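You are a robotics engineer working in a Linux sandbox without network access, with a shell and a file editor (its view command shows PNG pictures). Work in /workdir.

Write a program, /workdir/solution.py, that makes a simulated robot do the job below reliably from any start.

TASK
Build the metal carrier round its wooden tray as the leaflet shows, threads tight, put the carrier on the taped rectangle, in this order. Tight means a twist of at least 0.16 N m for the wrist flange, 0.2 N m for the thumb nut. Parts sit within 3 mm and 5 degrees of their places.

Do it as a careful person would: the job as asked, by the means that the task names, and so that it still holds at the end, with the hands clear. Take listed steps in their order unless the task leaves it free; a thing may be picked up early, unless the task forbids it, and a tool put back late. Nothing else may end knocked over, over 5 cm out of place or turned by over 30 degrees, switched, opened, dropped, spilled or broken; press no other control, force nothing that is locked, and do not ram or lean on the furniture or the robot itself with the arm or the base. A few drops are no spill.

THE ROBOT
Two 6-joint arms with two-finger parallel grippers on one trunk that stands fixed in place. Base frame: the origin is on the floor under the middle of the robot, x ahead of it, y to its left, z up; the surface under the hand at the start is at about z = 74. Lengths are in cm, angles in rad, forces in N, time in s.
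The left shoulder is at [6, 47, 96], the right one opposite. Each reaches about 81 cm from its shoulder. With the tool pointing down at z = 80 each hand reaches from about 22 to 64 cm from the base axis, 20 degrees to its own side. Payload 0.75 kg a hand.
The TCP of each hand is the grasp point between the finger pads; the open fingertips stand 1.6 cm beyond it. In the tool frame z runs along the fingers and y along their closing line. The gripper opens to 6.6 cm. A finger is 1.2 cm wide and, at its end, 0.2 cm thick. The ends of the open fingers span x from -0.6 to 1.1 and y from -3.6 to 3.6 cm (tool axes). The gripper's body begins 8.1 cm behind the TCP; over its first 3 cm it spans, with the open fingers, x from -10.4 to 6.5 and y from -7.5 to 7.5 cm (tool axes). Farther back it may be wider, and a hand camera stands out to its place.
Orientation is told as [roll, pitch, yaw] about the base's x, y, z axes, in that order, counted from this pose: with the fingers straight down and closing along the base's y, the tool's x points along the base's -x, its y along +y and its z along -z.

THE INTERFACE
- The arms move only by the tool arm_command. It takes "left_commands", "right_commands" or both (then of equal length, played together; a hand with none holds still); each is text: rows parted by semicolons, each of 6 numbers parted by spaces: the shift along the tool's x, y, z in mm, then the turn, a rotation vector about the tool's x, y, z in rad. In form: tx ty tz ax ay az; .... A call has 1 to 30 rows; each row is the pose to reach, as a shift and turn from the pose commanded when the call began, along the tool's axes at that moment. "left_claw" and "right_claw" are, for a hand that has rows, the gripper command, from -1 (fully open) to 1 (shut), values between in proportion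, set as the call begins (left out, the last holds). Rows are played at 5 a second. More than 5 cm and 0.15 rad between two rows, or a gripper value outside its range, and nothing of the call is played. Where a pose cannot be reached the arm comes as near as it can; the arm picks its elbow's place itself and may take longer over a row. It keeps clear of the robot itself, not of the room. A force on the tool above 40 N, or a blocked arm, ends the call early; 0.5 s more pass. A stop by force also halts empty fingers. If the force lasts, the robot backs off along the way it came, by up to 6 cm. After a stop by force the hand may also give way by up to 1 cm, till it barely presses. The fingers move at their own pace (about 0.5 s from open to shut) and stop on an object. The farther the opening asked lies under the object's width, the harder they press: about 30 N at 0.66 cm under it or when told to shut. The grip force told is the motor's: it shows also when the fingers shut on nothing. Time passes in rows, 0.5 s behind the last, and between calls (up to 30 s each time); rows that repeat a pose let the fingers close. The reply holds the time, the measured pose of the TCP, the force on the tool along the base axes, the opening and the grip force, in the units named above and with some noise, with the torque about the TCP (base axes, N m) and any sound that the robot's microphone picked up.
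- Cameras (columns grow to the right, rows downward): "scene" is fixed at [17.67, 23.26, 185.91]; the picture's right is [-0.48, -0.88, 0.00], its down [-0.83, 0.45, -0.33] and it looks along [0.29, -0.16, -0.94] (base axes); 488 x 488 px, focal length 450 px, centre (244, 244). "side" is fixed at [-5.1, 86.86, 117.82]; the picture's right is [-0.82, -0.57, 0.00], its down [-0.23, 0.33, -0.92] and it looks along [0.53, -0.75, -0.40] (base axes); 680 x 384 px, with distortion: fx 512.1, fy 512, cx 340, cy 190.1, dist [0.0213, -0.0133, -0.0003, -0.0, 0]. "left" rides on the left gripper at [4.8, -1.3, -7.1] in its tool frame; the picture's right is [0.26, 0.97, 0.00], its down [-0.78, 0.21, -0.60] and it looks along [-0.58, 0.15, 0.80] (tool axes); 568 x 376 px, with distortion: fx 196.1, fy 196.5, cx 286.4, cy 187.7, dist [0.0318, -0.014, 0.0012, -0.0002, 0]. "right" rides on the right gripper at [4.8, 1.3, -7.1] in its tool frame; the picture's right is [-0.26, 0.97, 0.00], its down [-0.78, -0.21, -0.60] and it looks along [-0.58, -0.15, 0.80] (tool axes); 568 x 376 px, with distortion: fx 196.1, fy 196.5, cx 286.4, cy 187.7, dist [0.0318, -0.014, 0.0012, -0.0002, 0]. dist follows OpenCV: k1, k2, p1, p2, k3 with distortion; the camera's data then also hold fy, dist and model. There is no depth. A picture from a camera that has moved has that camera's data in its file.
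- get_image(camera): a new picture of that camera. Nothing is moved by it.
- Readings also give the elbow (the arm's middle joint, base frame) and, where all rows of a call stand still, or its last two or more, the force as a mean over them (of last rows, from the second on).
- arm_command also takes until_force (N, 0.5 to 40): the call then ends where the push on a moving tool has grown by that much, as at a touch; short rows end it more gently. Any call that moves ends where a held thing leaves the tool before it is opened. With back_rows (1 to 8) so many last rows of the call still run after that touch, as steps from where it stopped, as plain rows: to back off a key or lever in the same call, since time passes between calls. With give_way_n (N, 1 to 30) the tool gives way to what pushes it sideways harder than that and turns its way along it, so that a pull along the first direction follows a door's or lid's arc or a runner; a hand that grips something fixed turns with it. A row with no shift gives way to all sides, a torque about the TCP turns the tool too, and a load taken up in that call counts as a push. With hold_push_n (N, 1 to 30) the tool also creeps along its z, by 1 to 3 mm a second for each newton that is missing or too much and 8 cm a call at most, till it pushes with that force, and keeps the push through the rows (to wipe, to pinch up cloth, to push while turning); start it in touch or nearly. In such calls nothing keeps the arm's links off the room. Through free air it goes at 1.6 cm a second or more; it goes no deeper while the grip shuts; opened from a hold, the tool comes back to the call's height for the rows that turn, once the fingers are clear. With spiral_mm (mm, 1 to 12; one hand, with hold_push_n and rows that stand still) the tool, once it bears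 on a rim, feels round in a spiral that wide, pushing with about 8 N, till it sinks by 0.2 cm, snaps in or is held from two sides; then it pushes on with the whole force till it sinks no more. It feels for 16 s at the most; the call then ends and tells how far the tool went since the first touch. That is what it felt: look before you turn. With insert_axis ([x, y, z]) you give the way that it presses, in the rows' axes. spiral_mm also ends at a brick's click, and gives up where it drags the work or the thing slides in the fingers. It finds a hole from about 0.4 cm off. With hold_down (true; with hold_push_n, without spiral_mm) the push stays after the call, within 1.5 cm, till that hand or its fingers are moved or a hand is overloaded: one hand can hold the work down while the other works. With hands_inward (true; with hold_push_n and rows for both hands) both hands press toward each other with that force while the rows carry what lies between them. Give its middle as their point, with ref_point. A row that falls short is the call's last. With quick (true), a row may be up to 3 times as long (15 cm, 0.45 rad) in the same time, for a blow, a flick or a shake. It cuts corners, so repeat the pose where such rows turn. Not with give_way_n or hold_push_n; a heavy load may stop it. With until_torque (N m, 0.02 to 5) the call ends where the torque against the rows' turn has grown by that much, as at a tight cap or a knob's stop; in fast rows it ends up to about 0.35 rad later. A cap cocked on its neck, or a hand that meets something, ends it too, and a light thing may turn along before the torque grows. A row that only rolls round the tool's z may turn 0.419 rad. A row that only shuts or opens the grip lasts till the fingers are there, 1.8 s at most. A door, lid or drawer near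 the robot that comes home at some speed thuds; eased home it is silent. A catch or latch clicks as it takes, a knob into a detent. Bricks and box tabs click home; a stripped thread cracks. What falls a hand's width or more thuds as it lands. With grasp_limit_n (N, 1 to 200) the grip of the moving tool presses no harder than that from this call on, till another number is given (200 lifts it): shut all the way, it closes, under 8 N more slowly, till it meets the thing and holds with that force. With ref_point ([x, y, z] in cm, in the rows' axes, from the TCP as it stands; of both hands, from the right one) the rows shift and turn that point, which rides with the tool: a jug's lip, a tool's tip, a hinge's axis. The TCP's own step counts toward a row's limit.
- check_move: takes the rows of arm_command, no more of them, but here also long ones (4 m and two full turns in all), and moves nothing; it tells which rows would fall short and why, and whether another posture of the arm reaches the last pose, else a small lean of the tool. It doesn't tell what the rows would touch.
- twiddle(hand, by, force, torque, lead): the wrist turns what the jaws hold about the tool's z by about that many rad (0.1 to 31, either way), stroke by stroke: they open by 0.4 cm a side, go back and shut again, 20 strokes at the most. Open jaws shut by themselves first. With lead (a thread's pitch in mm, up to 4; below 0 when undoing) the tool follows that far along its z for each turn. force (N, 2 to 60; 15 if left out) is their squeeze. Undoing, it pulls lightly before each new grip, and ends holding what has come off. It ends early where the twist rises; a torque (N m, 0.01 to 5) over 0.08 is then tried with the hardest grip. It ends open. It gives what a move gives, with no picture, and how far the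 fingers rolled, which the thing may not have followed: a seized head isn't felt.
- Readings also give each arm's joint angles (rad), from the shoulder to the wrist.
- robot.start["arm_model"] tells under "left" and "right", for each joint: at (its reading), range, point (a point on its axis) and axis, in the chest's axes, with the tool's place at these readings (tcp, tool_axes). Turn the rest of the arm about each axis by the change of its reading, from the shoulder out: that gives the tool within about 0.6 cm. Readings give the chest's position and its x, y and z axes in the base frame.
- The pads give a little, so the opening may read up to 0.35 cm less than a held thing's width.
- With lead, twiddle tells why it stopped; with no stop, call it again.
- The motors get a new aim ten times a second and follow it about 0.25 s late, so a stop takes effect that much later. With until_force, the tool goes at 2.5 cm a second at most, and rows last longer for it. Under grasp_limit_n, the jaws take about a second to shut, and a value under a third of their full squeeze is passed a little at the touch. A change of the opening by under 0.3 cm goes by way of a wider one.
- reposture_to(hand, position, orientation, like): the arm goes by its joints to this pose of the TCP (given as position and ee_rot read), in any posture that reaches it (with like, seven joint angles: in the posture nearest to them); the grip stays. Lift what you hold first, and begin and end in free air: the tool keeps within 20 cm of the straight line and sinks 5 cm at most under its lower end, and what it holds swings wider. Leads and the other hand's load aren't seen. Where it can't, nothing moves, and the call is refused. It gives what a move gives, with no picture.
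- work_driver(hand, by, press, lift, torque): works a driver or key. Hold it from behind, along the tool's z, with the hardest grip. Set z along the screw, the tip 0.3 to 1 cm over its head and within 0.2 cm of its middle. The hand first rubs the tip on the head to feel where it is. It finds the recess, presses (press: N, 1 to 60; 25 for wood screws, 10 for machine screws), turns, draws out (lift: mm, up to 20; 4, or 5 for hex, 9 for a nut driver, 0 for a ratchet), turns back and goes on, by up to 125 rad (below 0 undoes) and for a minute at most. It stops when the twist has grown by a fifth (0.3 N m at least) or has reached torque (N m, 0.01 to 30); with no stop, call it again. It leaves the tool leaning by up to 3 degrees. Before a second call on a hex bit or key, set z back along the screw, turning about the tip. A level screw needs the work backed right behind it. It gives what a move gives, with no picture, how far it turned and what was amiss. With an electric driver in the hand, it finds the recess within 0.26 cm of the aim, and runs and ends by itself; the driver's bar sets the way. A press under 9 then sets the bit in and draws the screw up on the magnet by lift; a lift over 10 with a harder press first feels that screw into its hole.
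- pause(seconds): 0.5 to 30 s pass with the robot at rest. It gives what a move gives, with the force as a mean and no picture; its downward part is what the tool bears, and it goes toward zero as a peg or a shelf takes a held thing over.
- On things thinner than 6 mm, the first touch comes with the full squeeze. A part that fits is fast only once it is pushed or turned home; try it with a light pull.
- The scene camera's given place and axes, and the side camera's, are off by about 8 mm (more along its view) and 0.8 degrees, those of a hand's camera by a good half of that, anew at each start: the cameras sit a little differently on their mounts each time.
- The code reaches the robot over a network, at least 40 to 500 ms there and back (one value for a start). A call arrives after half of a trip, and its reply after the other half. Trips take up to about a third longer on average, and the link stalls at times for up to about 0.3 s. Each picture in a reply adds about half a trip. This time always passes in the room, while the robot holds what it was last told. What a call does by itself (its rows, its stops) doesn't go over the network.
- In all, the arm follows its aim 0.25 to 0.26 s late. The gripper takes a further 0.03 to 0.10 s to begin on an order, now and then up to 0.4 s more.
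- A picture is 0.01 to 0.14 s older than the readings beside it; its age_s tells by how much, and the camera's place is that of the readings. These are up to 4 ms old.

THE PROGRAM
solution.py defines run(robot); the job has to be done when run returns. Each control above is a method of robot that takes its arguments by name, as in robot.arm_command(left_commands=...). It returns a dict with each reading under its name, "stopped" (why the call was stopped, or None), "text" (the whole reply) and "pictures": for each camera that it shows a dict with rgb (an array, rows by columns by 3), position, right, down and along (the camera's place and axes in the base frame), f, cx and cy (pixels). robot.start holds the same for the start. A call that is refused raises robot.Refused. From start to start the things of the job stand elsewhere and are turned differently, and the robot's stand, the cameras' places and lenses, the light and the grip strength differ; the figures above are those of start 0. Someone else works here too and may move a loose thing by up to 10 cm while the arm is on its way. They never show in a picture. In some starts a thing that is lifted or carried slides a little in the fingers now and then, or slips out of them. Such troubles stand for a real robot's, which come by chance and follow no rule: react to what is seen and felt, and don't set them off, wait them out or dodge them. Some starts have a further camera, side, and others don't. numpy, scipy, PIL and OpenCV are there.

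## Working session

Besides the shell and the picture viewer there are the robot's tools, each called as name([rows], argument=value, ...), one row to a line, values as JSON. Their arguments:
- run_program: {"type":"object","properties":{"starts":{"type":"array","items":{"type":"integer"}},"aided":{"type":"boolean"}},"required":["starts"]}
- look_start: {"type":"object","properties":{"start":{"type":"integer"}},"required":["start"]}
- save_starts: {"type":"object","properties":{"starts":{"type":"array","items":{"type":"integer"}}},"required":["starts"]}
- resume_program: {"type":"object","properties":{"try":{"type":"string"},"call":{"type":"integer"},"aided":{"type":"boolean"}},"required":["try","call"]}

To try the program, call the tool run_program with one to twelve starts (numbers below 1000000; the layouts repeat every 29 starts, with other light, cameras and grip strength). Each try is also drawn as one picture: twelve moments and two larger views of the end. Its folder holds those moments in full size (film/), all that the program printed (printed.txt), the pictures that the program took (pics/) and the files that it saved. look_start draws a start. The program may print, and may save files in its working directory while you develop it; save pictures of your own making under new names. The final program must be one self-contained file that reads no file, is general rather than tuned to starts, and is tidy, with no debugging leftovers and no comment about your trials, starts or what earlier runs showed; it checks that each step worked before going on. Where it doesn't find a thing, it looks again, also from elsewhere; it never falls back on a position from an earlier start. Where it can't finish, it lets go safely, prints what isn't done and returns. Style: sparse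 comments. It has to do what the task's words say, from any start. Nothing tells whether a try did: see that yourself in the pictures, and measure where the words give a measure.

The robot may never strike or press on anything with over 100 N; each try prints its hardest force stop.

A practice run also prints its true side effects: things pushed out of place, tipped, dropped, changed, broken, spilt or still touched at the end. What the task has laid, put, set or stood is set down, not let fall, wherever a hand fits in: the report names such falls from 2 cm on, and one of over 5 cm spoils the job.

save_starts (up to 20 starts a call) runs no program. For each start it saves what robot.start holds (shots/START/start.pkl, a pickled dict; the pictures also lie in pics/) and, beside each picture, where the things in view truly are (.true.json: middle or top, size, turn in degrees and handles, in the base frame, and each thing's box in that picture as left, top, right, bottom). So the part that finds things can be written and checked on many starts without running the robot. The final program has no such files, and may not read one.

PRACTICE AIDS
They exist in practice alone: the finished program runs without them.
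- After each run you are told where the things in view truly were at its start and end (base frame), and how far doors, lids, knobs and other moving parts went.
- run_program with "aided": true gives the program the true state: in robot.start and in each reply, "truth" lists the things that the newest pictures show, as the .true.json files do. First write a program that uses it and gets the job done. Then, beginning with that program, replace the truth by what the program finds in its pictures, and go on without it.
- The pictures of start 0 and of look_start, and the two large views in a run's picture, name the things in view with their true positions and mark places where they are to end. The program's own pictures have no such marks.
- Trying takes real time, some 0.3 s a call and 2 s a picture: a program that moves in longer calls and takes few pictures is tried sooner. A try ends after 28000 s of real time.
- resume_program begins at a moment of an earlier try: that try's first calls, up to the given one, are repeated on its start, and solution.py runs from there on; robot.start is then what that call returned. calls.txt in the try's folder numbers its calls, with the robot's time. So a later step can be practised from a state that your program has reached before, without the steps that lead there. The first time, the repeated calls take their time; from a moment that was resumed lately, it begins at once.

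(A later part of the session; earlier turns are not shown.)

```bash
cd /workdir && cat src/g_plan.py src/h_bench.py
```

```text
# ---------------------------------------------------------------- keeping clear

def box_gaps(boxes, centres, radii):
    """The least gap between balls (last two axes) and boxes given as (rotations, middles, half sizes)."""
    R, middle, half = boxes
    flat_centres = centres.reshape(-1, 3)
    lo, hi = flat_centres.min(0) - 7, flat_centres.max(0) + 7
    extent = (np.abs(R) @ half[..., None])[..., 0]
    near = np.all((middle + extent > lo) & (middle - extent < hi), 1)
    if not near.any():
        return np.full(centres.shape[:-2], 9.0)
    R, middle, half = (a[near].astype(np.float32) for a in boxes)
    local = flat_centres.astype(np.float32) @ R.transpose(1, 2, 0).reshape(3, -1)
    d = np.abs(local.reshape(-1, 3, len(R)) - np.einsum("bi,bij->jb", middle, R)) - half.T
    gap = np.sqrt(np.square(np.maximum(d, 0)).sum(1)) + np.minimum(d.max(1), 0)
    return (gap.min(1).reshape(centres.shape[:-1]) - radii).min(-1)


def boxes_of(placed):
    """The boxes of (shape, pose) pairs."""
    placed = [(s.boxes, T) for s, T in placed if len(s.boxes)]
    return (np.concatenate([np.zeros((0, 3, 3))] + [np.tile(T.R, (len(b), 1, 1)) for b, T in placed]),
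            np.concatenate([np.zeros((0, 3))] + [T(b[:, 0]) for b, T in placed]),
            np.concatenate([np.zeros((0, 3))] + [b[:, 1] for b, T in placed]))


def arm_balls(hand, q, width, load=()):
    """Centres and radii of the balls that cover forearm, hand and load at these joint angles."""
    balls = np.vstack([hand_balls(hand, round(width, 1)), *load])
    tool, _, points = chain(hand, q)
    elbow, wrist = points[..., 2:3, :], points[..., 3:4, :]
    fore = wrist + vec(0.15, 0.35, 0.55, 0.8)[:, None] * (elbow - wrist)
    return np.concatenate([tool(balls[:, :3]), fore], -2), np.r_[balls[:, 3], [3.6] * 4]


def stand_shape():
    S = Shape()
    S.bulk((-30, 17.5), (-65, 65), (40, 84))
    for s in SIDES:
        S.bulk((-4, 15), (s * 37, s * 57), (84, 100))
    return S


def route(hand, start, goal, room, margin):
    """Joint angles to go by from start to goal; room(q) gives the gap to everything."""
    weights = vec(50, 50, 35, 14, 18, 9)
    ends = np.array([start, goal])
    tight = room(ends) - 0.15

    def clear(q):
        away = norm((q[:, None] - ends) * weights, axis=2)
        return room(q) >= np.minimum((tight + 0.12 * away).min(1), margin)

    def run(a, b):
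        return np.linspace(a, b, 3 + int(norm((b - a) * weights) / 1.6))

    tools = chain(hand, ends)[0][:, None]
    steps = np.r_[grid([0], [0], (2, 5, 9, 13, 17, 21, 26)), grid((-9, 0, 9), (-9, 0, 9), (1.5, 10, 20))]
    ladder = Pose(tools.p + steps @ Rz(tools.yaw[:, 0]).swapaxes(1, 2), tools.R)
    ladder = joints(hand, ladder[stretch(hand, ladder) < 58.5])
    ladder = ladder[np.all((ladder > LOW) & (ladder < HIGH), 1)]
    for count, wide in ((0, 0), (40, 0.6), (110, 1.0), (220, 1.5)):
        nodes = start + np.clip(rng.uniform(-0.35, 1.35, (count, 1)), 0, 1) * (goal - start)
        d = wide * rng.normal(size=(count, 6)) * (0.15, 0.3, 0.2, 0.1, 0.08, 0.3) * rng.uniform(0.2, 1.3, (count, 1))
        d[:, 1] = -np.abs(d[:, 1])
        d[:, 4] -= (d[:, 1] + d[:, 2]) * np.cos(nodes[:, 3])
        nodes = np.r_[ladder, np.clip(nodes + d, np.minimum(LOW + 0.1, ends.min(0)), np.maximum(HIGH - 0.1, ends.max(0)))]
        nodes = np.r_[ends, nodes[clear(nodes)]] if count else ends
        cost, good = norm((nodes[:, None] - nodes) * weights, axis=2) + 5, set()
        for _ in range(2 + 6 * count):
            before = dijkstra(cost, indices=1, return_predecessors=True)[1]
            if before[0] < 0:
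                break
            path = [0]
            while path[-1] != 1:
                path.append(before[path[-1]])
            for a, b in zip(path, path[1:]):
                if (a, b) not in good and not clear(run(nodes[a], nodes[b])).all():
                    cost[a, b] = cost[b, a] = 0
                    break
                good.add((a, b))
            else:
                return [run(nodes[a], nodes[b]) for a, b in zip(path, path[1:])]
    return None


# ---------------------------------------------------------------- finding things

class Bench:
    """The things on the table, and what the cameras tell of them."""

    def __init__(self, robot):
        self.robot, self.sightings, self.mistakes = robot, [], []
        self.left, self.right = self.arms = [Arm(robot, name) for name in SHOULDER]
        self.scene = Eye("scene", View(robot.start["pictures"]["scene"]).told)
        self.things, self.stand, self.table = [], stand_shape(), np.zeros((0, 2))
        self.parked = set()

        def make(name, shape, period, count=1):
            made = [Thing(name, shape, period) for _ in range(count)]
            self.things += made
            return made if count > 1 else made[0]

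        self.leaflet = make("leaflet", leaflet_shape(), 2 * PI)
        self.tape = make("rectangle", tape_shape(), PI)
        self.carrier = make("carrier", carrier_shape(), 2 * PI)
        self.tray = make("tray", tray_shape(), PI)
        self.pad = make("pad", pad_shape(), PI)
        self.rack = make("rack", rack_shape(), PI)
        self.head = make("head", head_shape(), PI)
        self.flange = make("flange", flange_shape(), 0)
        self.nuts = make("nut", nut_shape(), 0, 2)
        self.couplers = make("coupler", coupler_shape(), 0, 2)
        self.cartridges = make("cartridge", cartridge_shape(), 2 * PI, 5)
        self.plates = make("plate", plate_shape(), PI, 2)
        for i, cartridge in enumerate(self.cartridges):
            cartridge.ride(self.pad, Pose((0, PITCH * (i - 2), 1.37)), spread(0.12, 0.08, 0.03, 0.001, 0.01, 0.015))
        for side, plate in zip(SIDES, self.plates):
            plate.ride(self.rack, Pose((2.5 * side, 0, 1)), spread(0.05, 0.25, 0.03, 0.003, 0.02, 0.01))

    def placed(self, *but):
        return [t for t in self.things if t.known and not any(t.on(b) for b in but)]

    def picture(self, eye):
        view = View(self.robot.get_image(camera=eye.name)["pictures"][eye.name])
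        view.eye, view.q = eye, eye.angles_of(view)
        return view

    def screens(self, view, cam, pose, radius, *but):
        """What may hide a thing of that size and pose, in the camera's frame."""
        out, back, to = [], cam.inv, pose.p - cam.p
        if view.eye is not self.scene:
            out.append((finger_shape(round(view.eye.width, 1)), back @ view.eye.pose, 0.12))
        for t in self.placed():
            d = t.pose.p - cam.p
            gap = norm(d - np.clip(d @ to / (to @ to), 0, 1) * to)
            if t not in but and len(t.shape.solids) and gap < radius + t.radius:
                out.append((t.shape, back @ t.pose, 0.06))
        return out

    def fit(self, view, thing, pose, cov, whole=False):
        """Fits a thing near a pose with that covariance; whole takes in what rides on it."""
        cam, J = view.eye.camera(view.q)
        riders = [t for t in self.things if t.base is thing]
        shape = thing.shape
        if whole and riders:
            shape = Shape().add(shape, Pose())
            shape.spots = thing.shape.spots
            for t in riders:
                shape.add(t.shape, t.rel)
        J = lever(pose.p - cam.p) @ J
        if thing.base is view.eye:
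            J[:, :6] = 0
        doubt = 2 * J @ view.eye.cov @ J.T + spread(0.03, 0.03, 0.05, 0.002, 0.002, 0.002)
        others = self.screens(view, cam, pose, thing.radius, thing, *riders)
        others += [(t.shape, cam.inv @ pose @ t.rel, 0.06) for t in riders if not whole]
        fit = Fit(view, shape, cam.inv @ pose, both(cam.R.T) @ (cov + doubt) @ both(cam.R), others)
        fit.pose, fit.doubt = cam @ fit.rel, doubt
        return fit

    def record(self, view, mark, fit):
        self.sightings.append(Sighting(view.eye, view.q, mark, fit))
        recent = [s for s in self.sightings[:-90] if s.mark is None or any(t.mark is s.mark for t in self.things)]
        self.sightings = recent + self.sightings[-90:]
        adjust([*self.arms, self.scene], self.sightings)

    def candidates(self, view, thing, around=None):
        """Fits at the places whose colours suit the thing best."""
        cam = view.eye.camera(view.q)[0]
        step = 0.5 if thing.period == 0 else 1.3
        xy = grid(np.arange(16, 100, step), np.arange(-85, 80, step))
        if around is not None:
            xy = xy[norm(xy - around[:2], axis=1) < 14]
        at = np.c_[xy, np.full(len(xy), TABLE + 0.5)]
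        at = at[view.inside(view.project(cam.inv(at)), -20 * (thing.period > 0)) & (cam.inv(at)[:, 2] > 5)]
        taken = boxes_of((t.shape, t.pose) for t in self.placed(thing))
        at = at[box_gaps(taken, at[:, None], 0) > 0.4] if len(at) else at
        if not len(at):
            return []
        maps = view.soften("colours", max(1, round(0.5 * step * view.f[0] / np.median(norm(at - cam.p, axis=1)))))
        yaws = np.arange(0, max(thing.period, 0.1) - 0.01, PI / 18)
        scores = np.array([tint(view, thing.shape.spots, cam.inv @ flat(*at.T[:2], yaw), maps) for yaw in yaws]).ravel()
        tried = np.c_[np.tile(at[:, :2], (len(yaws), 1)), np.repeat(yaws, len(at))]
        best = np.argsort(-scores)[:3000]
        best = best[peaks(tried[best] * (1, 1, 8), scores[best], 3.0, 5)]
        cov = spread(0.8 * step, 0.8 * step, 0.01, 0.001, 0.001, 0.08 if thing.period else 0.001)
        return [self.fit(view, thing, flat(*tried[i]), cov, True) for i in best if scores[i] > 0.55]

    def hunt(self, view, thing, around=None, ease=0.0):
        """Looks for a thing all over a picture, or round a point."""
        need = (1.75 if thing.period == 0 else 1.45) - ease
        fits = [f for f in self.candidates(view, thing, around) if f.part > 0.35 and f.share + f.tint > need
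                and f.share > 0.65 - ease and all(norm(f.pose.p - p) > 2.5 for t, p in self.mistakes if t is thing)]
        if fits:
            fit = max(fits, key=lambda f: f.score)
            thing.stand(fit.pose)
            self.record(view, thing.mark, fit)
        return bool(fits)

    def spot(self, view, thing, wide=(1, 5), least=0.15):
        """Measures a thing anew that should be about where it was; tells whether it was seen."""
        if thing.base is None:
            known = thing.mark.cov
            loose = spread(0.25, 0.25, 0.004, 0.0004, 0.0004, 0.02 if thing.period else 0.0002)
        else:
            R = both(thing.base.pose.R)
            known, loose = np.zeros((6, 6)), R @ thing.play @ R.T
        for k in wide:
            fit = self.fit(view, thing, thing.pose, known + k * k * loose)
            if fit.part < least:
                return False
            if fit.share > 0.55 and fit.share + 0.4 * fit.tint > 0.85:
                break
        else:
            return False
        if thing.base is not None:
            thing.rel = thing.base.pose.inv @ fit.pose
            return True
        d = fit.pose.minus(thing.pose) * (1, 1, 0, 0, 0, thing.period > 0)
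        if d @ np.linalg.solve(known + fit.doubt + spread(0.07, 0.07, 1, 1, 1, 0.006), d) > 25:
            thing.stand(fit.pose)
        self.record(view, thing.mark, fit)
        last = self.sightings[-1]
        miss, _, J = last.terms()
        hold = np.linalg.inv(spread(0.1, 0.1, 0.05, 0.002, 0.002, 0.005))
        thing.mark.pose = thing.pose.nudged(-np.linalg.solve(J.T @ last.weight @ J + hold, J.T @ last.weight @ miss))
        return True

    def spot_fingers(self, view):
        arm = view.eye
        cam, J = arm.camera(view.q)
        J = both(cam.R.T) @ lever(arm.pose.p - cam.p) @ J[:, 6:]
        cov = J @ arm.cov[6:, 6:] @ J.T + spread(0.03, 0.03, 0.03, 0.001, 0.001, 0.001)
        fit = Fit(view, finger_shape(round(arm.width, 2)), cam.inv @ arm.pose, cov)
        if fit.share > 0.45:
            self.record(view, None, fit)

    def other(self, arm):
        return next(a for a in self.arms if a is not arm)

    def room(self, arm, *but, width=None):
        """A function of joint angles: the gap between the arm and everything but these things.

        With a width it is for an empty hand opened so far, and the other arm is taken to be out of the way.
        """
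        boxes = boxes_of([(self.stand, Pose())] + [(t.shape, t.pose) for t in self.placed(arm, *but)])
        balls = []
        if width is None:
            width = arm.width
            balls = [np.c_[(arm.pose.inv @ t.pose)(t.shape.balls()[:, :3]), t.shape.balls()[:, 3]]
                     for t in self.placed() if t.on(arm)]
            centres, radii = arm_balls(self.other(arm).name, self.other(arm).angles, OPEN)
            big = radii > 1.2
            cubes = np.tile(I3, (big.sum(), 1, 1)), centres[big], radii[big, None] + 2 * np.ones(3)
            boxes = [np.concatenate(pair) for pair in zip(boxes, cubes)]

        def gaps(q):
            out = [np.zeros(0)]
            for i in range(0, len(q), 24):
                centres, radii = arm_balls(arm.name, q[i:i + 24], width, balls)
                out.append(np.minimum(box_gaps(boxes, centres, radii), (centres[..., 2] - radii).min(-1) - TABLE))
            return np.concatenate(out)
        return gaps

    def margin(self, arm):
        J = arm.camera(arm.q)[1][:3]
        return 1.5 + min(3.5, 2 * np.sqrt(np.trace(J @ arm.cov @ J.T)))

    def go(self, arm, goal, step=3.2):
        """Takes the tool to a pose by a free way."""
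        self.parked.discard(arm)
        for _ in range(3):
            legs = route(arm.name, arm.angles, joints(arm.name, goal), self.room(arm), self.margin(arm))
            if legs is None:
                raise Trouble(f"the {arm.name} arm has no free way")
            if arm.follow(legs, step):
                return
            self.check_hold(arm)
            step = 0.5 * step
        raise Trouble(f"the {arm.name} arm is held up")

    def travel(self, arm, goal):
        if self.other(arm) not in self.parked:
            self.park(self.other(arm))
        self.go(arm, goal, 2.4 if self.holding(arm) else 3.2)

    def holding(self, arm):
        return next((t for t in self.things if t.base is arm), None)

    def check_hold(self, arm):
        thing = self.holding(arm)
        if thing and arm.width < 0.6 * arm.grip.width:
            thing.lose()
            raise Trouble(f"the {thing.name} has slipped out")

    def best(self, arm, poses, cost, gap):
        """Index of the cheapest of the tool poses that the arm can take with that gap to everything, or None."""
        cost = cost + arm.strain(poses)
        order = np.argsort(cost)[:np.isfinite(cost).sum()]
        room = self.room(arm)
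        for i in range(0, len(order), 24):
            some = order[i:i + 24]
            free = some[room(joints(arm.name, poses[some])) > gap]
            if len(free):
                return free[0]
        return None

    def way(self, arm, poses):
        return norm((joints(arm.name, poses) - arm.angles) * (1.5, 1.5, 1, 0.6, 0.6, 0.5), axis=-1)

    def vantages(self, arm, point, near, far, count=1500):
        """Tool poses from which the hand's camera has a point in plain view."""
        lean = rng.normal(size=(count, 3)) * (0.3, 0.3, 0) * rng.uniform(0, 1.3, (count, 1))
        R = exp(lean) @ Rz(rng.uniform(-PI, PI, count)) @ DOWN
        sight = unit(np.c_[rng.uniform(-0.25, 0.25, count), rng.uniform(-0.55, -0.2, count), np.ones(count)])
        held = arm.mount(sight * rng.uniform(near, far, (count, 1)))
        return Pose(point - (R @ held[..., None])[..., 0], R)

    def park(self, arm, turn=0):
        """Folds the arm to where it hides little of the table from the scene camera."""
        az, radius, z = grid(-SIGN[arm.name] * np.linspace(-0.7, 0.9, 9), (21, 26), (97, 104)).T
        poses = Pose(np.c_[6 + radius * np.cos(az), SHOULDER[arm.name][1] + radius * np.sin(az), z], Rz(az) @ DOWN)
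        q = joints(arm.name, poses)
        centres = np.concatenate([arm_balls(arm.name, q, OPEN)[0][:, -15:], chain(arm.name, q)[2][:, 2:4]], 1)
        eye = self.scene.mount.p
        shade = eye + (centres - eye) * (eye[2] - TABLE) / np.maximum(eye[2] - centres[..., 2:], 1)
        cost = (ramp(shade[..., 0], 14, 26) * ramp(shade[..., 0], 95, 80) * ramp(np.abs(shade[..., 1]), 68, 52)).sum(1)
        cost = cost + 3 * ramp(np.abs(poses.p[:, 1]), 47, 33) + turn * rng.uniform(0, 30, len(q))
        i = self.best(arm, poses, cost + 0.3 * self.way(arm, poses), 3.0)
        if i is not None and self.way(arm, poses[i]) > 0.1:
            self.go(arm, poses[i])
        self.parked.add(arm)

    def outline(self, view):
        """Adds what the picture shows of the table's top."""
        xy = grid(np.arange(16, 100, 0.5), np.arange(-90, 90, 0.5))
        uv = view.project(view.eye.camera(view.q)[0].inv(np.c_[xy, np.full(len(xy), TABLE)]))
        green = (view.pick(view.colours, GROUND, uv, 0) > 0.8).astype(np.uint8).reshape(-1, 360)
        green = cv2.morphologyEx(green, cv2.MORPH_OPEN, np.ones((7, 7), np.uint8))
        pts = np.r_[self.table, xy[green.ravel() > 0]]
        if len(pts) > 50:
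            self.table = pts[ConvexHull(pts).vertices]

    def inland(self, xy):
        """How far points lie within the table's edge."""
        sides = ConvexHull(self.table).equations
        return -(xy[..., :2] @ sides[:, :2].T + sides[:, 2]).max(-1)

    def missing(self):
        return [t for t in self.things if t.base is None and t.mark is None]

    def survey(self):
        """Finds all that is missing in the scene picture, with the arms out of the way."""
        for turn in range(3):
            if self.missing():
                for arm in self.arms:
                    self.park(arm, turn)
                view = self.picture(self.scene)
                for ease in (0.0, 0.1 * turn + 0.1):
                    for thing in self.missing():
                        self.hunt(view, thing, ease=ease)
                self.outline(view)

    def calibrate(self, arm, views=7):
        """Looks at the large things from many sides, to learn the errors of the arm's readings."""
        large = [t for t in (self.carrier, self.tray, self.head, self.rack) if t.mark]
        good = 0
        for i in range(2 * views):
            far = norm([(t.pose.p - SHOULDER[arm.name])[:2] for t in large], axis=1)
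            target = large[np.argmin(far + rng.uniform(0, 25, len(large)) * (i > 0) - 20 * (np.arange(len(large)) == 0))]
            poses = self.vantages(arm, target.pose.p + EZ, 24, 38, 600)
            poses = poses[np.isfinite(arm.strain(poses))]
            news = [np.linalg.slogdet(np.eye(6) + np.diag([400] * 3 + [2e5] * 3) @ J @ arm.cov @ J.T)[1]
                    for J in (arm.camera(q)[1] for q in joints(arm.name, poses))]
            k = self.best(arm, poses, 1.5 * self.way(arm, poses) - 2 * np.array(news), self.margin(arm) + 1)
            if k is None:
                continue
            self.travel(arm, poses[k])
            view = self.picture(arm)
            if good < 3:
                self.spot_fingers(view)
            if self.spot(view, target, least=0.3):
                good += 1
                for thing in (self.tape, self.flange, *large, *self.nuts):
                    if thing is not target and thing.mark and norm(thing.pose.p - arm.pose.p) < 32:
                        self.spot(view, thing, (1,), 0.4)
            if good == views:
                return
        raise Trouble(f"the {arm.name} camera does not make out the parts")

    def look(self, point, near=16, far=26, arms=None):
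        """A picture of a point from the hand that gets there more easily, or None."""
        arms = sorted(arms or self.arms, key=lambda a: norm(point - SHOULDER[a.name]) + 10 * (a in self.parked))
        for more, arm in itertools.product((0, 10), arms):
            poses = self.vantages(arm, point, near + more, far + more)
            eyes = poses(arm.mount.p)
            cost = self.way(arm, poses) + 4 * (1 - unit(eyes - point)[:, 2])
            for t in self.placed():
                if len(t.shape.boxes) and t.radius > 5 and 2 < norm((t.pose.p - point)[:2]) < 30:
                    cost += 6 * t.shape.hides(t.pose.inv(point + 3 * EZ), t.pose.inv(eyes), 0.3)
            k = self.best(arm, poses, cost, self.margin(arm) + 0.5)
            if k is not None:
                self.travel(arm, poses[k])
                return self.picture(arm)
        return None

    def confirm(self, thing):
        """Tells whether a close look shows a thing where it is thought to be."""
        for _ in range(2):
            view = self.look(thing.pose.p + EZ, 14 + thing.radius, 22 + thing.radius)
            if view and self.spot(view, thing, least=0.25):
                return True
        return False

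    def search(self, thing):
        """Views that may show a thing: round its last place, from the scene camera, then all over the table."""
        for _ in range(2 * (thing.last is not None)):
            yield self.look(np.r_[thing.last[:2] + rng.normal(size=2), TABLE], 24, 34)
        for turn in range(2):
            for arm in self.arms:
                self.park(arm, turn)
            yield self.picture(self.scene)
        for x, y in grid((34, 58), (0, 26, 52, -26, -52)):
            yield self.look(vec(x, y, TABLE), 28, 38)

    def find(self, thing):
        for ease in (0.0, 0.15):
            for view in filter(None, self.search(thing)):
                if self.hunt(view, thing, ease=ease):
                    if self.confirm(thing):
                        return
                    self.mistakes.append((thing, thing.pose.p))
                    thing.mark = None
        raise Trouble(f"the {thing.name} is nowhere to be seen")
```

```bash
cd /workdir && cat src/i_hands.py src/j_carrier.py
```

```text
# ---------------------------------------------------------------- taking and putting

class Grips:
    """Ways to hold a thing: tool poses in its frame that bring a point of the pads to one of the given points.

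    Shut with a skew on a flat thing, the pads bring it into line with them once it is free: that is held.
    """

    def __init__(self, points, yaws, leans, width, gape, above, pad, skews=(0,), askew=20.0, extra=0.0, release=None):
        k, yaw, lean, self.skew = grid(range(len(points)), yaws, np.radians(leans), np.radians(skews)).T
        points, canted = np.array(points, float)[k.astype(int)], Rz(yaw) @ Rx(self.skew)
        self.pose, self.held = (Pose(points - R @ pad, R) for R in (canted @ Ry(lean) @ DOWN, Rz(yaw) @ Ry(lean) @ DOWN))
        self.up, self.cost = canted[:, :, 2], extra + 2 * lean ** 2 + askew * np.abs(self.skew)
        self.width, self.gape, self.above, self.pad, self.release = width, gape, above, pad, release or gape

    def __getitem__(self, i):
        some = copy.copy(self)
        for name in ("pose", "held", "up", "cost", "skew"):
            setattr(some, name, getattr(self, name)[i])
        return some

    def over(self, pose, height):
        return pose @ self.pose.shifted(height * self.up)


ENDS, ACROSS, ROUND = (0, PI), (-PI / 2, PI / 2), np.arange(24) * PI / 12
LEANS, FAR = np.arange(-45, 46, 15), (-30, -15, 15, 25, 35, 42, 48, 54, 59)
GRIPS = {
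    "carrier": Grips([(s * HANDLE, 0, HANDLE_Z) for s in SIDES], ACROSS, LEANS[1:-1], 0.95, 3.0, 2.2, vec(0.3, 0, 0.3),
                     np.outer(SIDES, (28, 37, 46, 55)).ravel(), 1.0),
    "tray": Grips([(0, s * 8.745, 1.65) for s in SIDES], ENDS, LEANS, 0.35, 1.4, 1.4, vec(0.43, 0, 1.1)),
    "cartridge": Grips([(x, 0, -0.05) for x in (-0.8, -2, -3.2, 0.2)], ENDS, LEANS, 1.85, 2.9, 1.6, vec(0.43, 0, 1.3),
                       release=2.3),
    "plate": Grips([(0, s * 2.8, 14.15) for s in SIDES], ACROSS, LEANS, 0.38, 2.2, 2.1, vec(0.43, 0, 0.65),
                   (0, -6, 6, -12, 12, -18, 18, -24, 24, -29, 29)),
    "head": Grips([(0, 0, 2.0)], ENDS, LEANS, 3.55, 5.2, 3.2, vec(0.43, 0, 0.7)),
    "nut": Grips([(0, 0, 1.0)], ROUND, [0], 2.45, 3.8, 1.6, vec(0, 0, 0.85), release=3.3),
    "flange": Grips([(0, 0, 3.1)], ROUND, [0], 4.1, 5.6, 2.1, vec(0, 0, 0.3)),
    "coupler": Grips([(0, 0, 1.8)], ROUND, [0], 1.45, 3.0, 2.5, vec(0.3, 0, 0.5)),
}
FETCHING = {
    "head": Grips([(0, 0, 4.0)], ROUND, FAR[2:], 0.55, 2.0, 1.5, vec(0.43, 0, 1.1), extra=8),
    "nut": Grips([(0, 0, 1.0)], ROUND, FAR, 2.45, 3.8, 1.6, vec(0.43, 0, 1.1)),
    "flange": Grips([(0, 0, 3.1)], ROUND, FAR, 4.1, 5.6, 1.9, vec(0.43, 0, 0.8)),
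    "coupler": Grips([(0, 0, z) for z in (2.0, 2.6)], ROUND, FAR, 1.4, 3.0, 1.9, vec(0.43, 0, 0.9)),
}
IN_HAND = spread(0.1, 0.05, 0.1, 0.01, 0.02, 0.01)


def variants(thing):
    """The turns about the upright that leave a thing as it is."""
    return Pose(R=Rz(np.arange(0, 2 * PI - 0.01, thing.period or PI / 12)))


class Hands(Bench):
    """Picks things up, sets them down, and passes them over the table from arm to arm."""

    def effort(self, arm, poses, height):
        return np.maximum(arm.strain(poses), arm.strain(poses.shifted(height * EZ)))

    def passable(self, arm, room, poses, way):
        """Which tool poses the hand can come to from that far off."""
        free, way = np.ones(len(poses.p), bool), way + 0 * poses.p
        for share in (0, 0.4, 1):
            free[free] = room(joints(arm.name, poses[free].shifted(share * way[free]))) > -0.03
        return free

    def usable(self, arm, thing, grips, pose):
        """Those of the grips by which an arm can take a thing at that pose, the cheapest first."""
        grips, height = grips[:], grips.above + 1
        grips.cost = grips.cost + self.effort(arm, pose @ grips.pose, height)
        grips = grips[np.argsort(grips.cost)[:min(160, np.isfinite(grips.cost).sum())]]
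        room = self.room(arm, *[thing] * (thing is not self.carrier), width=grips.gape)
        return grips[self.passable(arm, room, pose @ grips.pose, height * grips.up @ pose.R.T)]

    def landing(self, arm, thing, grips, targets, height):
        """Cost, grip and target of the cheapest way to put a thing, held by one of the grips, at one of the targets."""
        k, g = grid(range(len(targets.p)), range(len(grips.cost))).T.astype(int)
        poses = targets[k] @ grips.held[g]
        cost = grips.cost[g] + self.effort(arm, poses, height)
        order = np.argsort(cost)[:np.isfinite(cost).sum()]
        room = self.room(arm, thing, width=grips.release - 0.35)
        for some in np.split(order, range(24, len(order), 24)):
            for i in some[self.passable(arm, room, poses[some], height * EZ)]:
                return cost[i], grips[g[i]], k[i]
        return np.inf, None, None

    def transfer(self, arm, thing, targets, height, pose=None):
        """Cost and grip of the cheapest way to take a thing straight to one of the targets."""
        grips = self.usable(arm, thing, GRIPS[thing.name], pose or thing.pose)
        return self.landing(arm, thing, grips if thing.period else grips[:1], targets, height)[:2]

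    def measure(self, view, thing):
        """Measures a thing anew, after what it rides on."""
        for base in (thing.base and getattr(thing.base, "base", None), thing.base):
            if isinstance(base, Thing):
                self.spot(view, base)
        if not self.spot(view, thing, least=0.06):
            raise Unseen(thing)

    def come_to(self, arm, thing, grip):
        """Brings the open fingers round a thing."""
        if abs(arm.width - grip.gape) > 0.2:
            arm.jaws(grip.gape)
        self.travel(arm, grip.over(thing.pose, grip.above + 1))
        for _ in range(3):
            self.measure(self.picture(arm), thing)
            goal, over = (grip.over(thing.pose, height) for height in (0, grip.above))
            if not np.isfinite(arm.strain(goal)) or self.room(arm, thing, width=grip.gape)(joints(arm.name, goal)[None]) < -0.3:
                raise Trouble(f"the {thing.name} has to be taken another way")
            near = norm((arm.pose.p - over.p)[:2]) < 0.5 + norm(grip.up[:2])
            arm.line(over, 0.8)
            if near:
                break
        arm.settle(over, within=0.17, height=0.4, tries=2)
        if not arm.line(goal, 0.6, free=False) or arm.pose.p[2] > goal.p[2] + 0.4:
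            raise Trouble(f"the fingers do not get round the {thing.name}")
        arm.settle(goal, within=0.12, height=0.12, tries=3)

    def grasp(self, arm, thing, grip):
        self.come_to(arm, thing, grip)
        gently = grip.skew and thing is not self.carrier
        arm.jaws(0, 8 if gently else 5, grasp_limit_n=8 if gently else 200)
        if not -0.35 < arm.width - grip.width < 0.3 + 2 * abs(grip.skew) * bool(gently):
            raise Trouble(f"the fingers miss the {thing.name}")
        arm.grip = grip

    def take(self, arm, thing, grip, lift=3.0):
        self.grasp(arm, thing, grip)
        rel = grip.held.inv if grip.skew else arm.pose.inv @ thing.pose
        rel = rel.shifted(-rel(grip.held(grip.pad))[1] * EY)
        swing = lever(rel.p - grip.pad)
        thing.ride(arm, rel, swing @ IN_HAND @ swing.T * (1 if thing.period else 0.3))
        arm.rise(lift, 0.5)
        if grip.skew:
            arm.jaws(0, 4, grasp_limit_n=200)
        self.check_hold(arm)
        self.measure(self.picture(arm), thing)

    def let_go(self, arm, opening, height):
        arm.jaws(opening, 4, grasp_limit_n=200)
        arm.rise(height)

    def set_down(self, arm, target):
        thing = self.holding(arm)
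        self.travel(arm, (target @ thing.rel.inv).shifted(2.2 * EZ))
        self.check_hold(arm)
        self.measure(self.picture(arm), thing)
        goal = target @ thing.rel.inv
        arm.line(goal.shifted(0.8 * EZ), 0.8)
        arm.line(goal.shifted(-0.25 * EZ), 0.35, free=False)
        thing.stand(thing.pose)
        self.let_go(arm, arm.grip.gape, arm.grip.above + 1)
        self.measure(self.picture(arm), thing)

    def free_spots(self, thing, keep_out=()):
        """Poses at which a thing would stand clear of the table's edge, of the other things and of these shapes."""
        lo, hi = self.table.min(0), self.table.max(0)
        at = grid(np.arange(lo[0], hi[0], 2.0), np.arange(lo[1], hi[1], 2.0), np.arange(0, thing.period or 0.1, PI / 12))
        at = at[np.min([norm(at[:, :2] - s[:2], axis=1) for s in SHOULDER.values()], 0) < 66]
        x, y = thing.shape.boxes[0, 1, :2]
        line, spots = np.linspace((y - x, 0, 1), (x - y, 0, 1), 1 + int(x - y)), flat(*at.T)
        spots = spots[self.inland(spots(line)).min(1) > y + 1.5]
        boxes = boxes_of([(t.shape, t.pose) for t in self.placed(thing, *self.arms)] + list(keep_out))
        return spots[np.concatenate([box_gaps(boxes, spots[i:i + 300](line), y) for i in range(0, len(spots.p), 300)]) > 2.3]

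    def relay(self, thing, taker, suits=lambda pose: True, keep_out=()):
        """Moves a thing over the table to where the taker gets it best, or else nearer to that arm."""
        spots, turns = self.free_spots(thing, keep_out), variants(thing)[::1 if thing.period else 2]
        spots = spots[norm((spots.p - SHOULDER[taker.name])[:, :2], axis=1) < 74]
        worth = np.min([g.cost + taker.strain(spots @ g.pose) for g in GRIPS[thing.name][::1 if thing.period else 6]], 0)
        worth = np.minimum(worth + 0.02 * norm(spots.p - thing.pose.p, axis=1), norm(spots.p - SHOULDER[taker.name], axis=1) / 3)
        plans = []
        for arm, kind in itertools.product(self.arms, (GRIPS, FETCHING)):
            grips = self.usable(arm, thing, kind[thing.name], thing.pose) if thing.name in kind else ()
            if not thing.period:
                grips = grips[np.sort(np.unique(grips.held.R[:, 2].round(2), axis=0, return_index=True)[1])]
            near = np.flatnonzero(norm((spots.p - SHOULDER[arm.name])[:, :2], axis=1) < 73)
            near = near[np.argsort(worth[near])[:700]]
            for grip in grips[:6]:
                cost = worth[near] + 0.4 * (grip.cost + arm.strain(spots[near][:, None] @ turns @ grip.held).min(1))
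                plans += [(c, i, arm, grip) for c, i in zip(cost, near) if c < np.inf]
        tried, chosen = [], None
        for _, i, arm, grip in sorted(plans, key=lambda plan: plan[0]):
            key = np.r_[spots.p[i, :2], 8 * spots[i].yaw, 9 * (arm is taker), 9 * grip.held.R[2]]
            if tried and norm(key - tried, axis=1).min() < 3.5:
                continue
            tried.append(key)
            k = self.landing(arm, thing, grip[None], spots[i] @ turns, 2.5)[2]
            if k is not None and suits(spots[i]):
                chosen = arm, grip, spots[i] @ turns[k]
                break
            if k is not None and not chosen and norm(spots.p[i] - thing.pose.p) > 6:
                chosen = arm, grip, spots[i] @ turns[k]
            if len(tried) > (80 if chosen else 400):
                break
        if not chosen:
            raise Trouble(f"the {thing.name} cannot be fetched")
        arm, grip, target = chosen
        self.take(arm, thing, grip)
        self.set_down(arm, target)


# ---------------------------------------------------------------- sliding the carrier

FOOT = np.array([(-10.6, -9.4), (-4, -10.8), (4, -10.8), (10.6, -9.4), (10.6, -5), (13.6, -4.5), (13.6, 4.5), (10.6, 5),
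                 (10.6, 9.4), (-10.6, 9.4), (-10.6, 5), (-13.6, 4.5), (-13.6, -4.5), (-10.6, -5)])
FOOT = np.r_[np.linspace(FOOT, np.roll(FOOT, 1, 0), 4, endpoint=False).reshape(-1, 2), grid((-5, 5), (-5, 5))]
FOOT = np.c_[FOOT, np.full(len(FOOT), 0.2)]


def glide(*poses):
    """Table poses in small steps from one of these to the next."""
    out = [np.r_[poses[0].p[:2], poses[0].yaw][None]]
    for pose in poses[1:]:
        last = out[-1][-1]
        d = np.r_[pose.p[:2] - last[:2], wrap(pose.yaw - last[2])]
        out.append(np.linspace(last, last + d, 2 + int(norm(d * (1, 1, 13)) / 0.7))[1:])
    return flat(*np.vstack(out).T)


def trail(start, goal, side, bow):
    """Table poses along a curve on which the carrier follows the handle on that side like a trailer."""
    t = np.linspace(0, 1, 90)[:, None]
    pull = side * norm(goal.p - start.p) / 3
    a, b, c, d = start.p, start.p + bow[0] * pull * start.R[:, 0], goal.p - bow[1] * pull * goal.R[:, 0], goal.p
    at = (1 - t) ** 3 * a + 3 * t * (1 - t) ** 2 * b + 3 * t * t * (1 - t) * c + t ** 3 * d
    heading = side * ((1 - t) ** 2 * (b - a) + 2 * t * (1 - t) * (c - b) + t * t * (d - c))
    return flat(*at.T[:2], np.arctan2(heading[:, 1], heading[:, 0]))


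class Mover(Hands):
    """Slides the carrier over the table by its handles."""

    def loose(self):
        return [t for t in (self.head, self.flange, *self.nuts, *self.couplers) if t.mark]

    def berth(self, poses):
        """The gap between the carrier at these poses and the table's edge or the things that stay where they are."""
        boxes = boxes_of((t.shape, t.pose) for t in self.placed(self.carrier, *self.arms, *self.loose()))
        gaps = [box_gaps(boxes, poses[i:i + 200](FOOT), 0) for i in range(0, len(poses.p), 200)]
        return np.minimum(np.concatenate(gaps), self.inland(poses.p) - 9)

    def course(self, goal):
        """A free path for the carrier, or None."""
        start = self.carrier.pose
        need = min(1.5, self.berth(start[None])[0] - 0.2, self.berth(goal[None])[0] - 0.2)
        for wide in np.linspace(0, 9, 30):
            middle = start.nudged(0.5 * goal.minus(start) + wide * rng.normal(size=6) * (1, 1, 0, 0, 0, 0.04))
            path = glide(start, middle, goal)
            if self.berth(path).min() > need:
                return path
        return None

    def in_way(self, path):
        boxes = boxes_of((self.carrier.shape, pose) for pose in path[::3])
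        return [t for t in self.loose() if box_gaps(boxes, t.pose(t.shape.balls()[:, :3]), t.shape.balls()[:, 3]) < 1.2]

    def towing(self, path, side=0):
        """The arm and grip that take the carrier farthest along a path, and through how many of its poses."""
        plans = []
        for arm in self.arms:
            grips = self.usable(arm, self.carrier, GRIPS["carrier"], path[0])
            for grip in grips[side * grips.pose.p[:, 0] >= 0]:
                cost = grip.cost + arm.strain(path @ grip.pose)
                n = np.argmax(np.r_[cost, np.inf] > max(7, cost[0] + 1))
                plans.append((cost[:n].max() - 30 * n / len(cost), n, arm, grip))
        best = None
        for score, n, arm, grip in sorted(plans, key=lambda plan: plan[0])[:40]:
            if best and best[0] <= score:
                break
            gaps = self.room(arm, self.carrier, width=grip.gape)(joints(arm.name, path[:n] @ grip.pose))
            free = np.argmax(np.r_[gaps, -9] < min(0.8, gaps[0] - 0.2))
            score += 30 * (n - free) / len(path.p)
            if free >= min(5, len(path.p)) and not (best and best[0] <= score):
                best = score, arm, grip, free
        if not best:
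            raise Trouble("neither hand gets at the carrier's handles")
        return best[1:]

    def drag(self, path, side=0, within=0.6):
        """Slides the carrier along a path for as far as one grip takes it and it keeps to the path."""
        carrier = self.carrier
        arm, grip, n = self.towing(path, side)
        self.grasp(arm, carrier, grip)
        rel, handle = carrier.pose.inv @ arm.pose, grip.pose(grip.pad)

        def pull(poses):
            done = arm.follow([np.r_[[arm.angles], joints(arm.name, poses @ rel)]], 0.7, free=False)
            carrier.stand(arm.pose @ rel.inv, 0.6, 0.06)
            self.measure(self.picture(arm), carrier)
            return done and arm.width > 0.5 and norm(arm.pose(grip.pad) - carrier.pose(handle)) < 1.5

        try:
            for i in range(1, n, 20):
                stretch_of = path[i:min(i + 20, n)]
                if not pull(stretch_of) or norm(carrier.pose.minus(stretch_of[-1]) * (1, 1, 0, 0, 0, 13)) > 3.5:
                    return
            lead = np.zeros(3)
            for _ in range(4 * (n == len(path.p))):
                miss = (path[-1](handle) - carrier.pose(handle)) * (1, 1, 0)
                lead = lead + 0.8 * miss
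                if norm(miss) < within or not pull(glide(carrier.pose, path[-1].shifted(lead))[1:]):
                    return
        finally:
            arm.rest()
            arm.jaws(grip.gape, 4)
            arm.line(arm.pose.shifted((grip.above + 0.5) * carrier.pose.R @ grip.up), 0.8, free=False)

    def review(self):
        """Makes sure from above that the loose things still are where they were."""
        for arm in self.arms:
            self.park(arm)
        view = self.picture(self.scene)
        for thing in [t for t in (self.carrier, self.tray, *self.loose()) if t.mark]:
            fit = self.fit(view, thing, thing.pose, thing.mark.cov + spread(0.3, 0.3, 0.01, 0.001, 0.001, 0.01), True)
            if (fit.part < 0.3 or fit.share + fit.tint < 1.4) and not self.confirm(thing):
                thing.lose()
                self.find(thing)

    def shift_carrier(self, goal):
        for _ in range(10):
            if norm(goal.minus(self.carrier.pose) * (1, 1, 0, 0, 0, 13)) < 1.2:
                return
            self.review()
            path = self.course(goal)
            if path is None:
                raise Trouble("the carrier has no free way")
            blocking = self.in_way(path)
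            for thing in blocking:
                self.relay(thing, self.builder, keep_out=[(self.carrier.shape, pose) for pose in path[::4]])
            if not blocking:
                self.drag(path)
        raise Trouble("the carrier does not get to its place")

    def station(self, cost, suits):
        """The cheapest free place for the carrier that suits; cost rates an array of poses."""
        now = self.carrier.pose
        spots = flat(*grid(np.arange(26, 66, 1.5), np.arange(-45, 46, 1.5), now.yaw + np.arange(-7, 8) * PI / 12).T)
        price = cost(spots) + 0.03 * norm(spots.p - now.p, axis=1) + 0.8 * np.abs(wrap(spots.yaw - now.yaw))
        order = np.argsort(price)[:min(9000, np.isfinite(price).sum())]
        spots, price = spots[order], price[order]
        gap = self.berth(spots)
        price = np.where(gap > 1.2, price + np.maximum(3.5 - gap, 0), np.inf)
        for i in peaks(np.c_[spots.p, 12 * spots.R[:, :2, 0]], -price, 2.5, 40):
            if self.course(spots[i]) is not None and self.imagine(spots[i], suits):
                return spots[i]
        raise Trouble("there is no place to build the carrier")

    def imagine(self, pose, test):
        """What a test would give with the carrier at that pose and the loose things cleared away."""
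        marks = [(t, t.mark) for t in (self.carrier, *self.in_way(pose[None]))]
        for thing, _ in marks:
            thing.mark = None
        self.carrier.stand(pose)
        try:
            return test()
        finally:
            for thing, mark in marks:
                thing.mark = mark

    def deliver(self):
        """Slides the carrier onto the middle of the rectangle."""
        carrier, handles = self.carrier, vec((-HANDLE, 0, 0), (HANDLE, 0, 0))
        self.confirm(self.tape)
        for _ in range(12):
            goals = self.tape.pose @ variants(self.tape) @ Pose((0, 0.7, 0))
            start = carrier.pose
            goal = goals[np.argmax(goals.R[:, :, 0] @ start.R[:, 0])]
            misses = norm((goal(handles) - start(handles))[:, :2], axis=1)
            if misses.max() < 0.3:
                return
            path, side = glide(start, goal), SIDES[misses.argmax()]
            if norm(goal.p - start.p) > 12:
                side = np.sign((goal.p - start.p) @ goal.R[:, 0])
                paths = [trail(start, goal, side, bow) for bow in grid((1, 0.7, 0.45), (1, 1.4))]
                path = max(paths, key=lambda poses: min(self.berth(poses).min(), 1))
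                if self.berth(path).min() < 0:
                    path, side = self.course(goal), 0
            self.drag(path, side, 0.12)
            view = self.look(carrier.pose.p + 6 * EZ, 30, 38) if norm(goal.p - carrier.pose.p) < 6 else None
            if view:
                self.spot(view, self.tape)
                self.measure(view, carrier)
        raise Trouble("the carrier does not come to rest on the rectangle")
```

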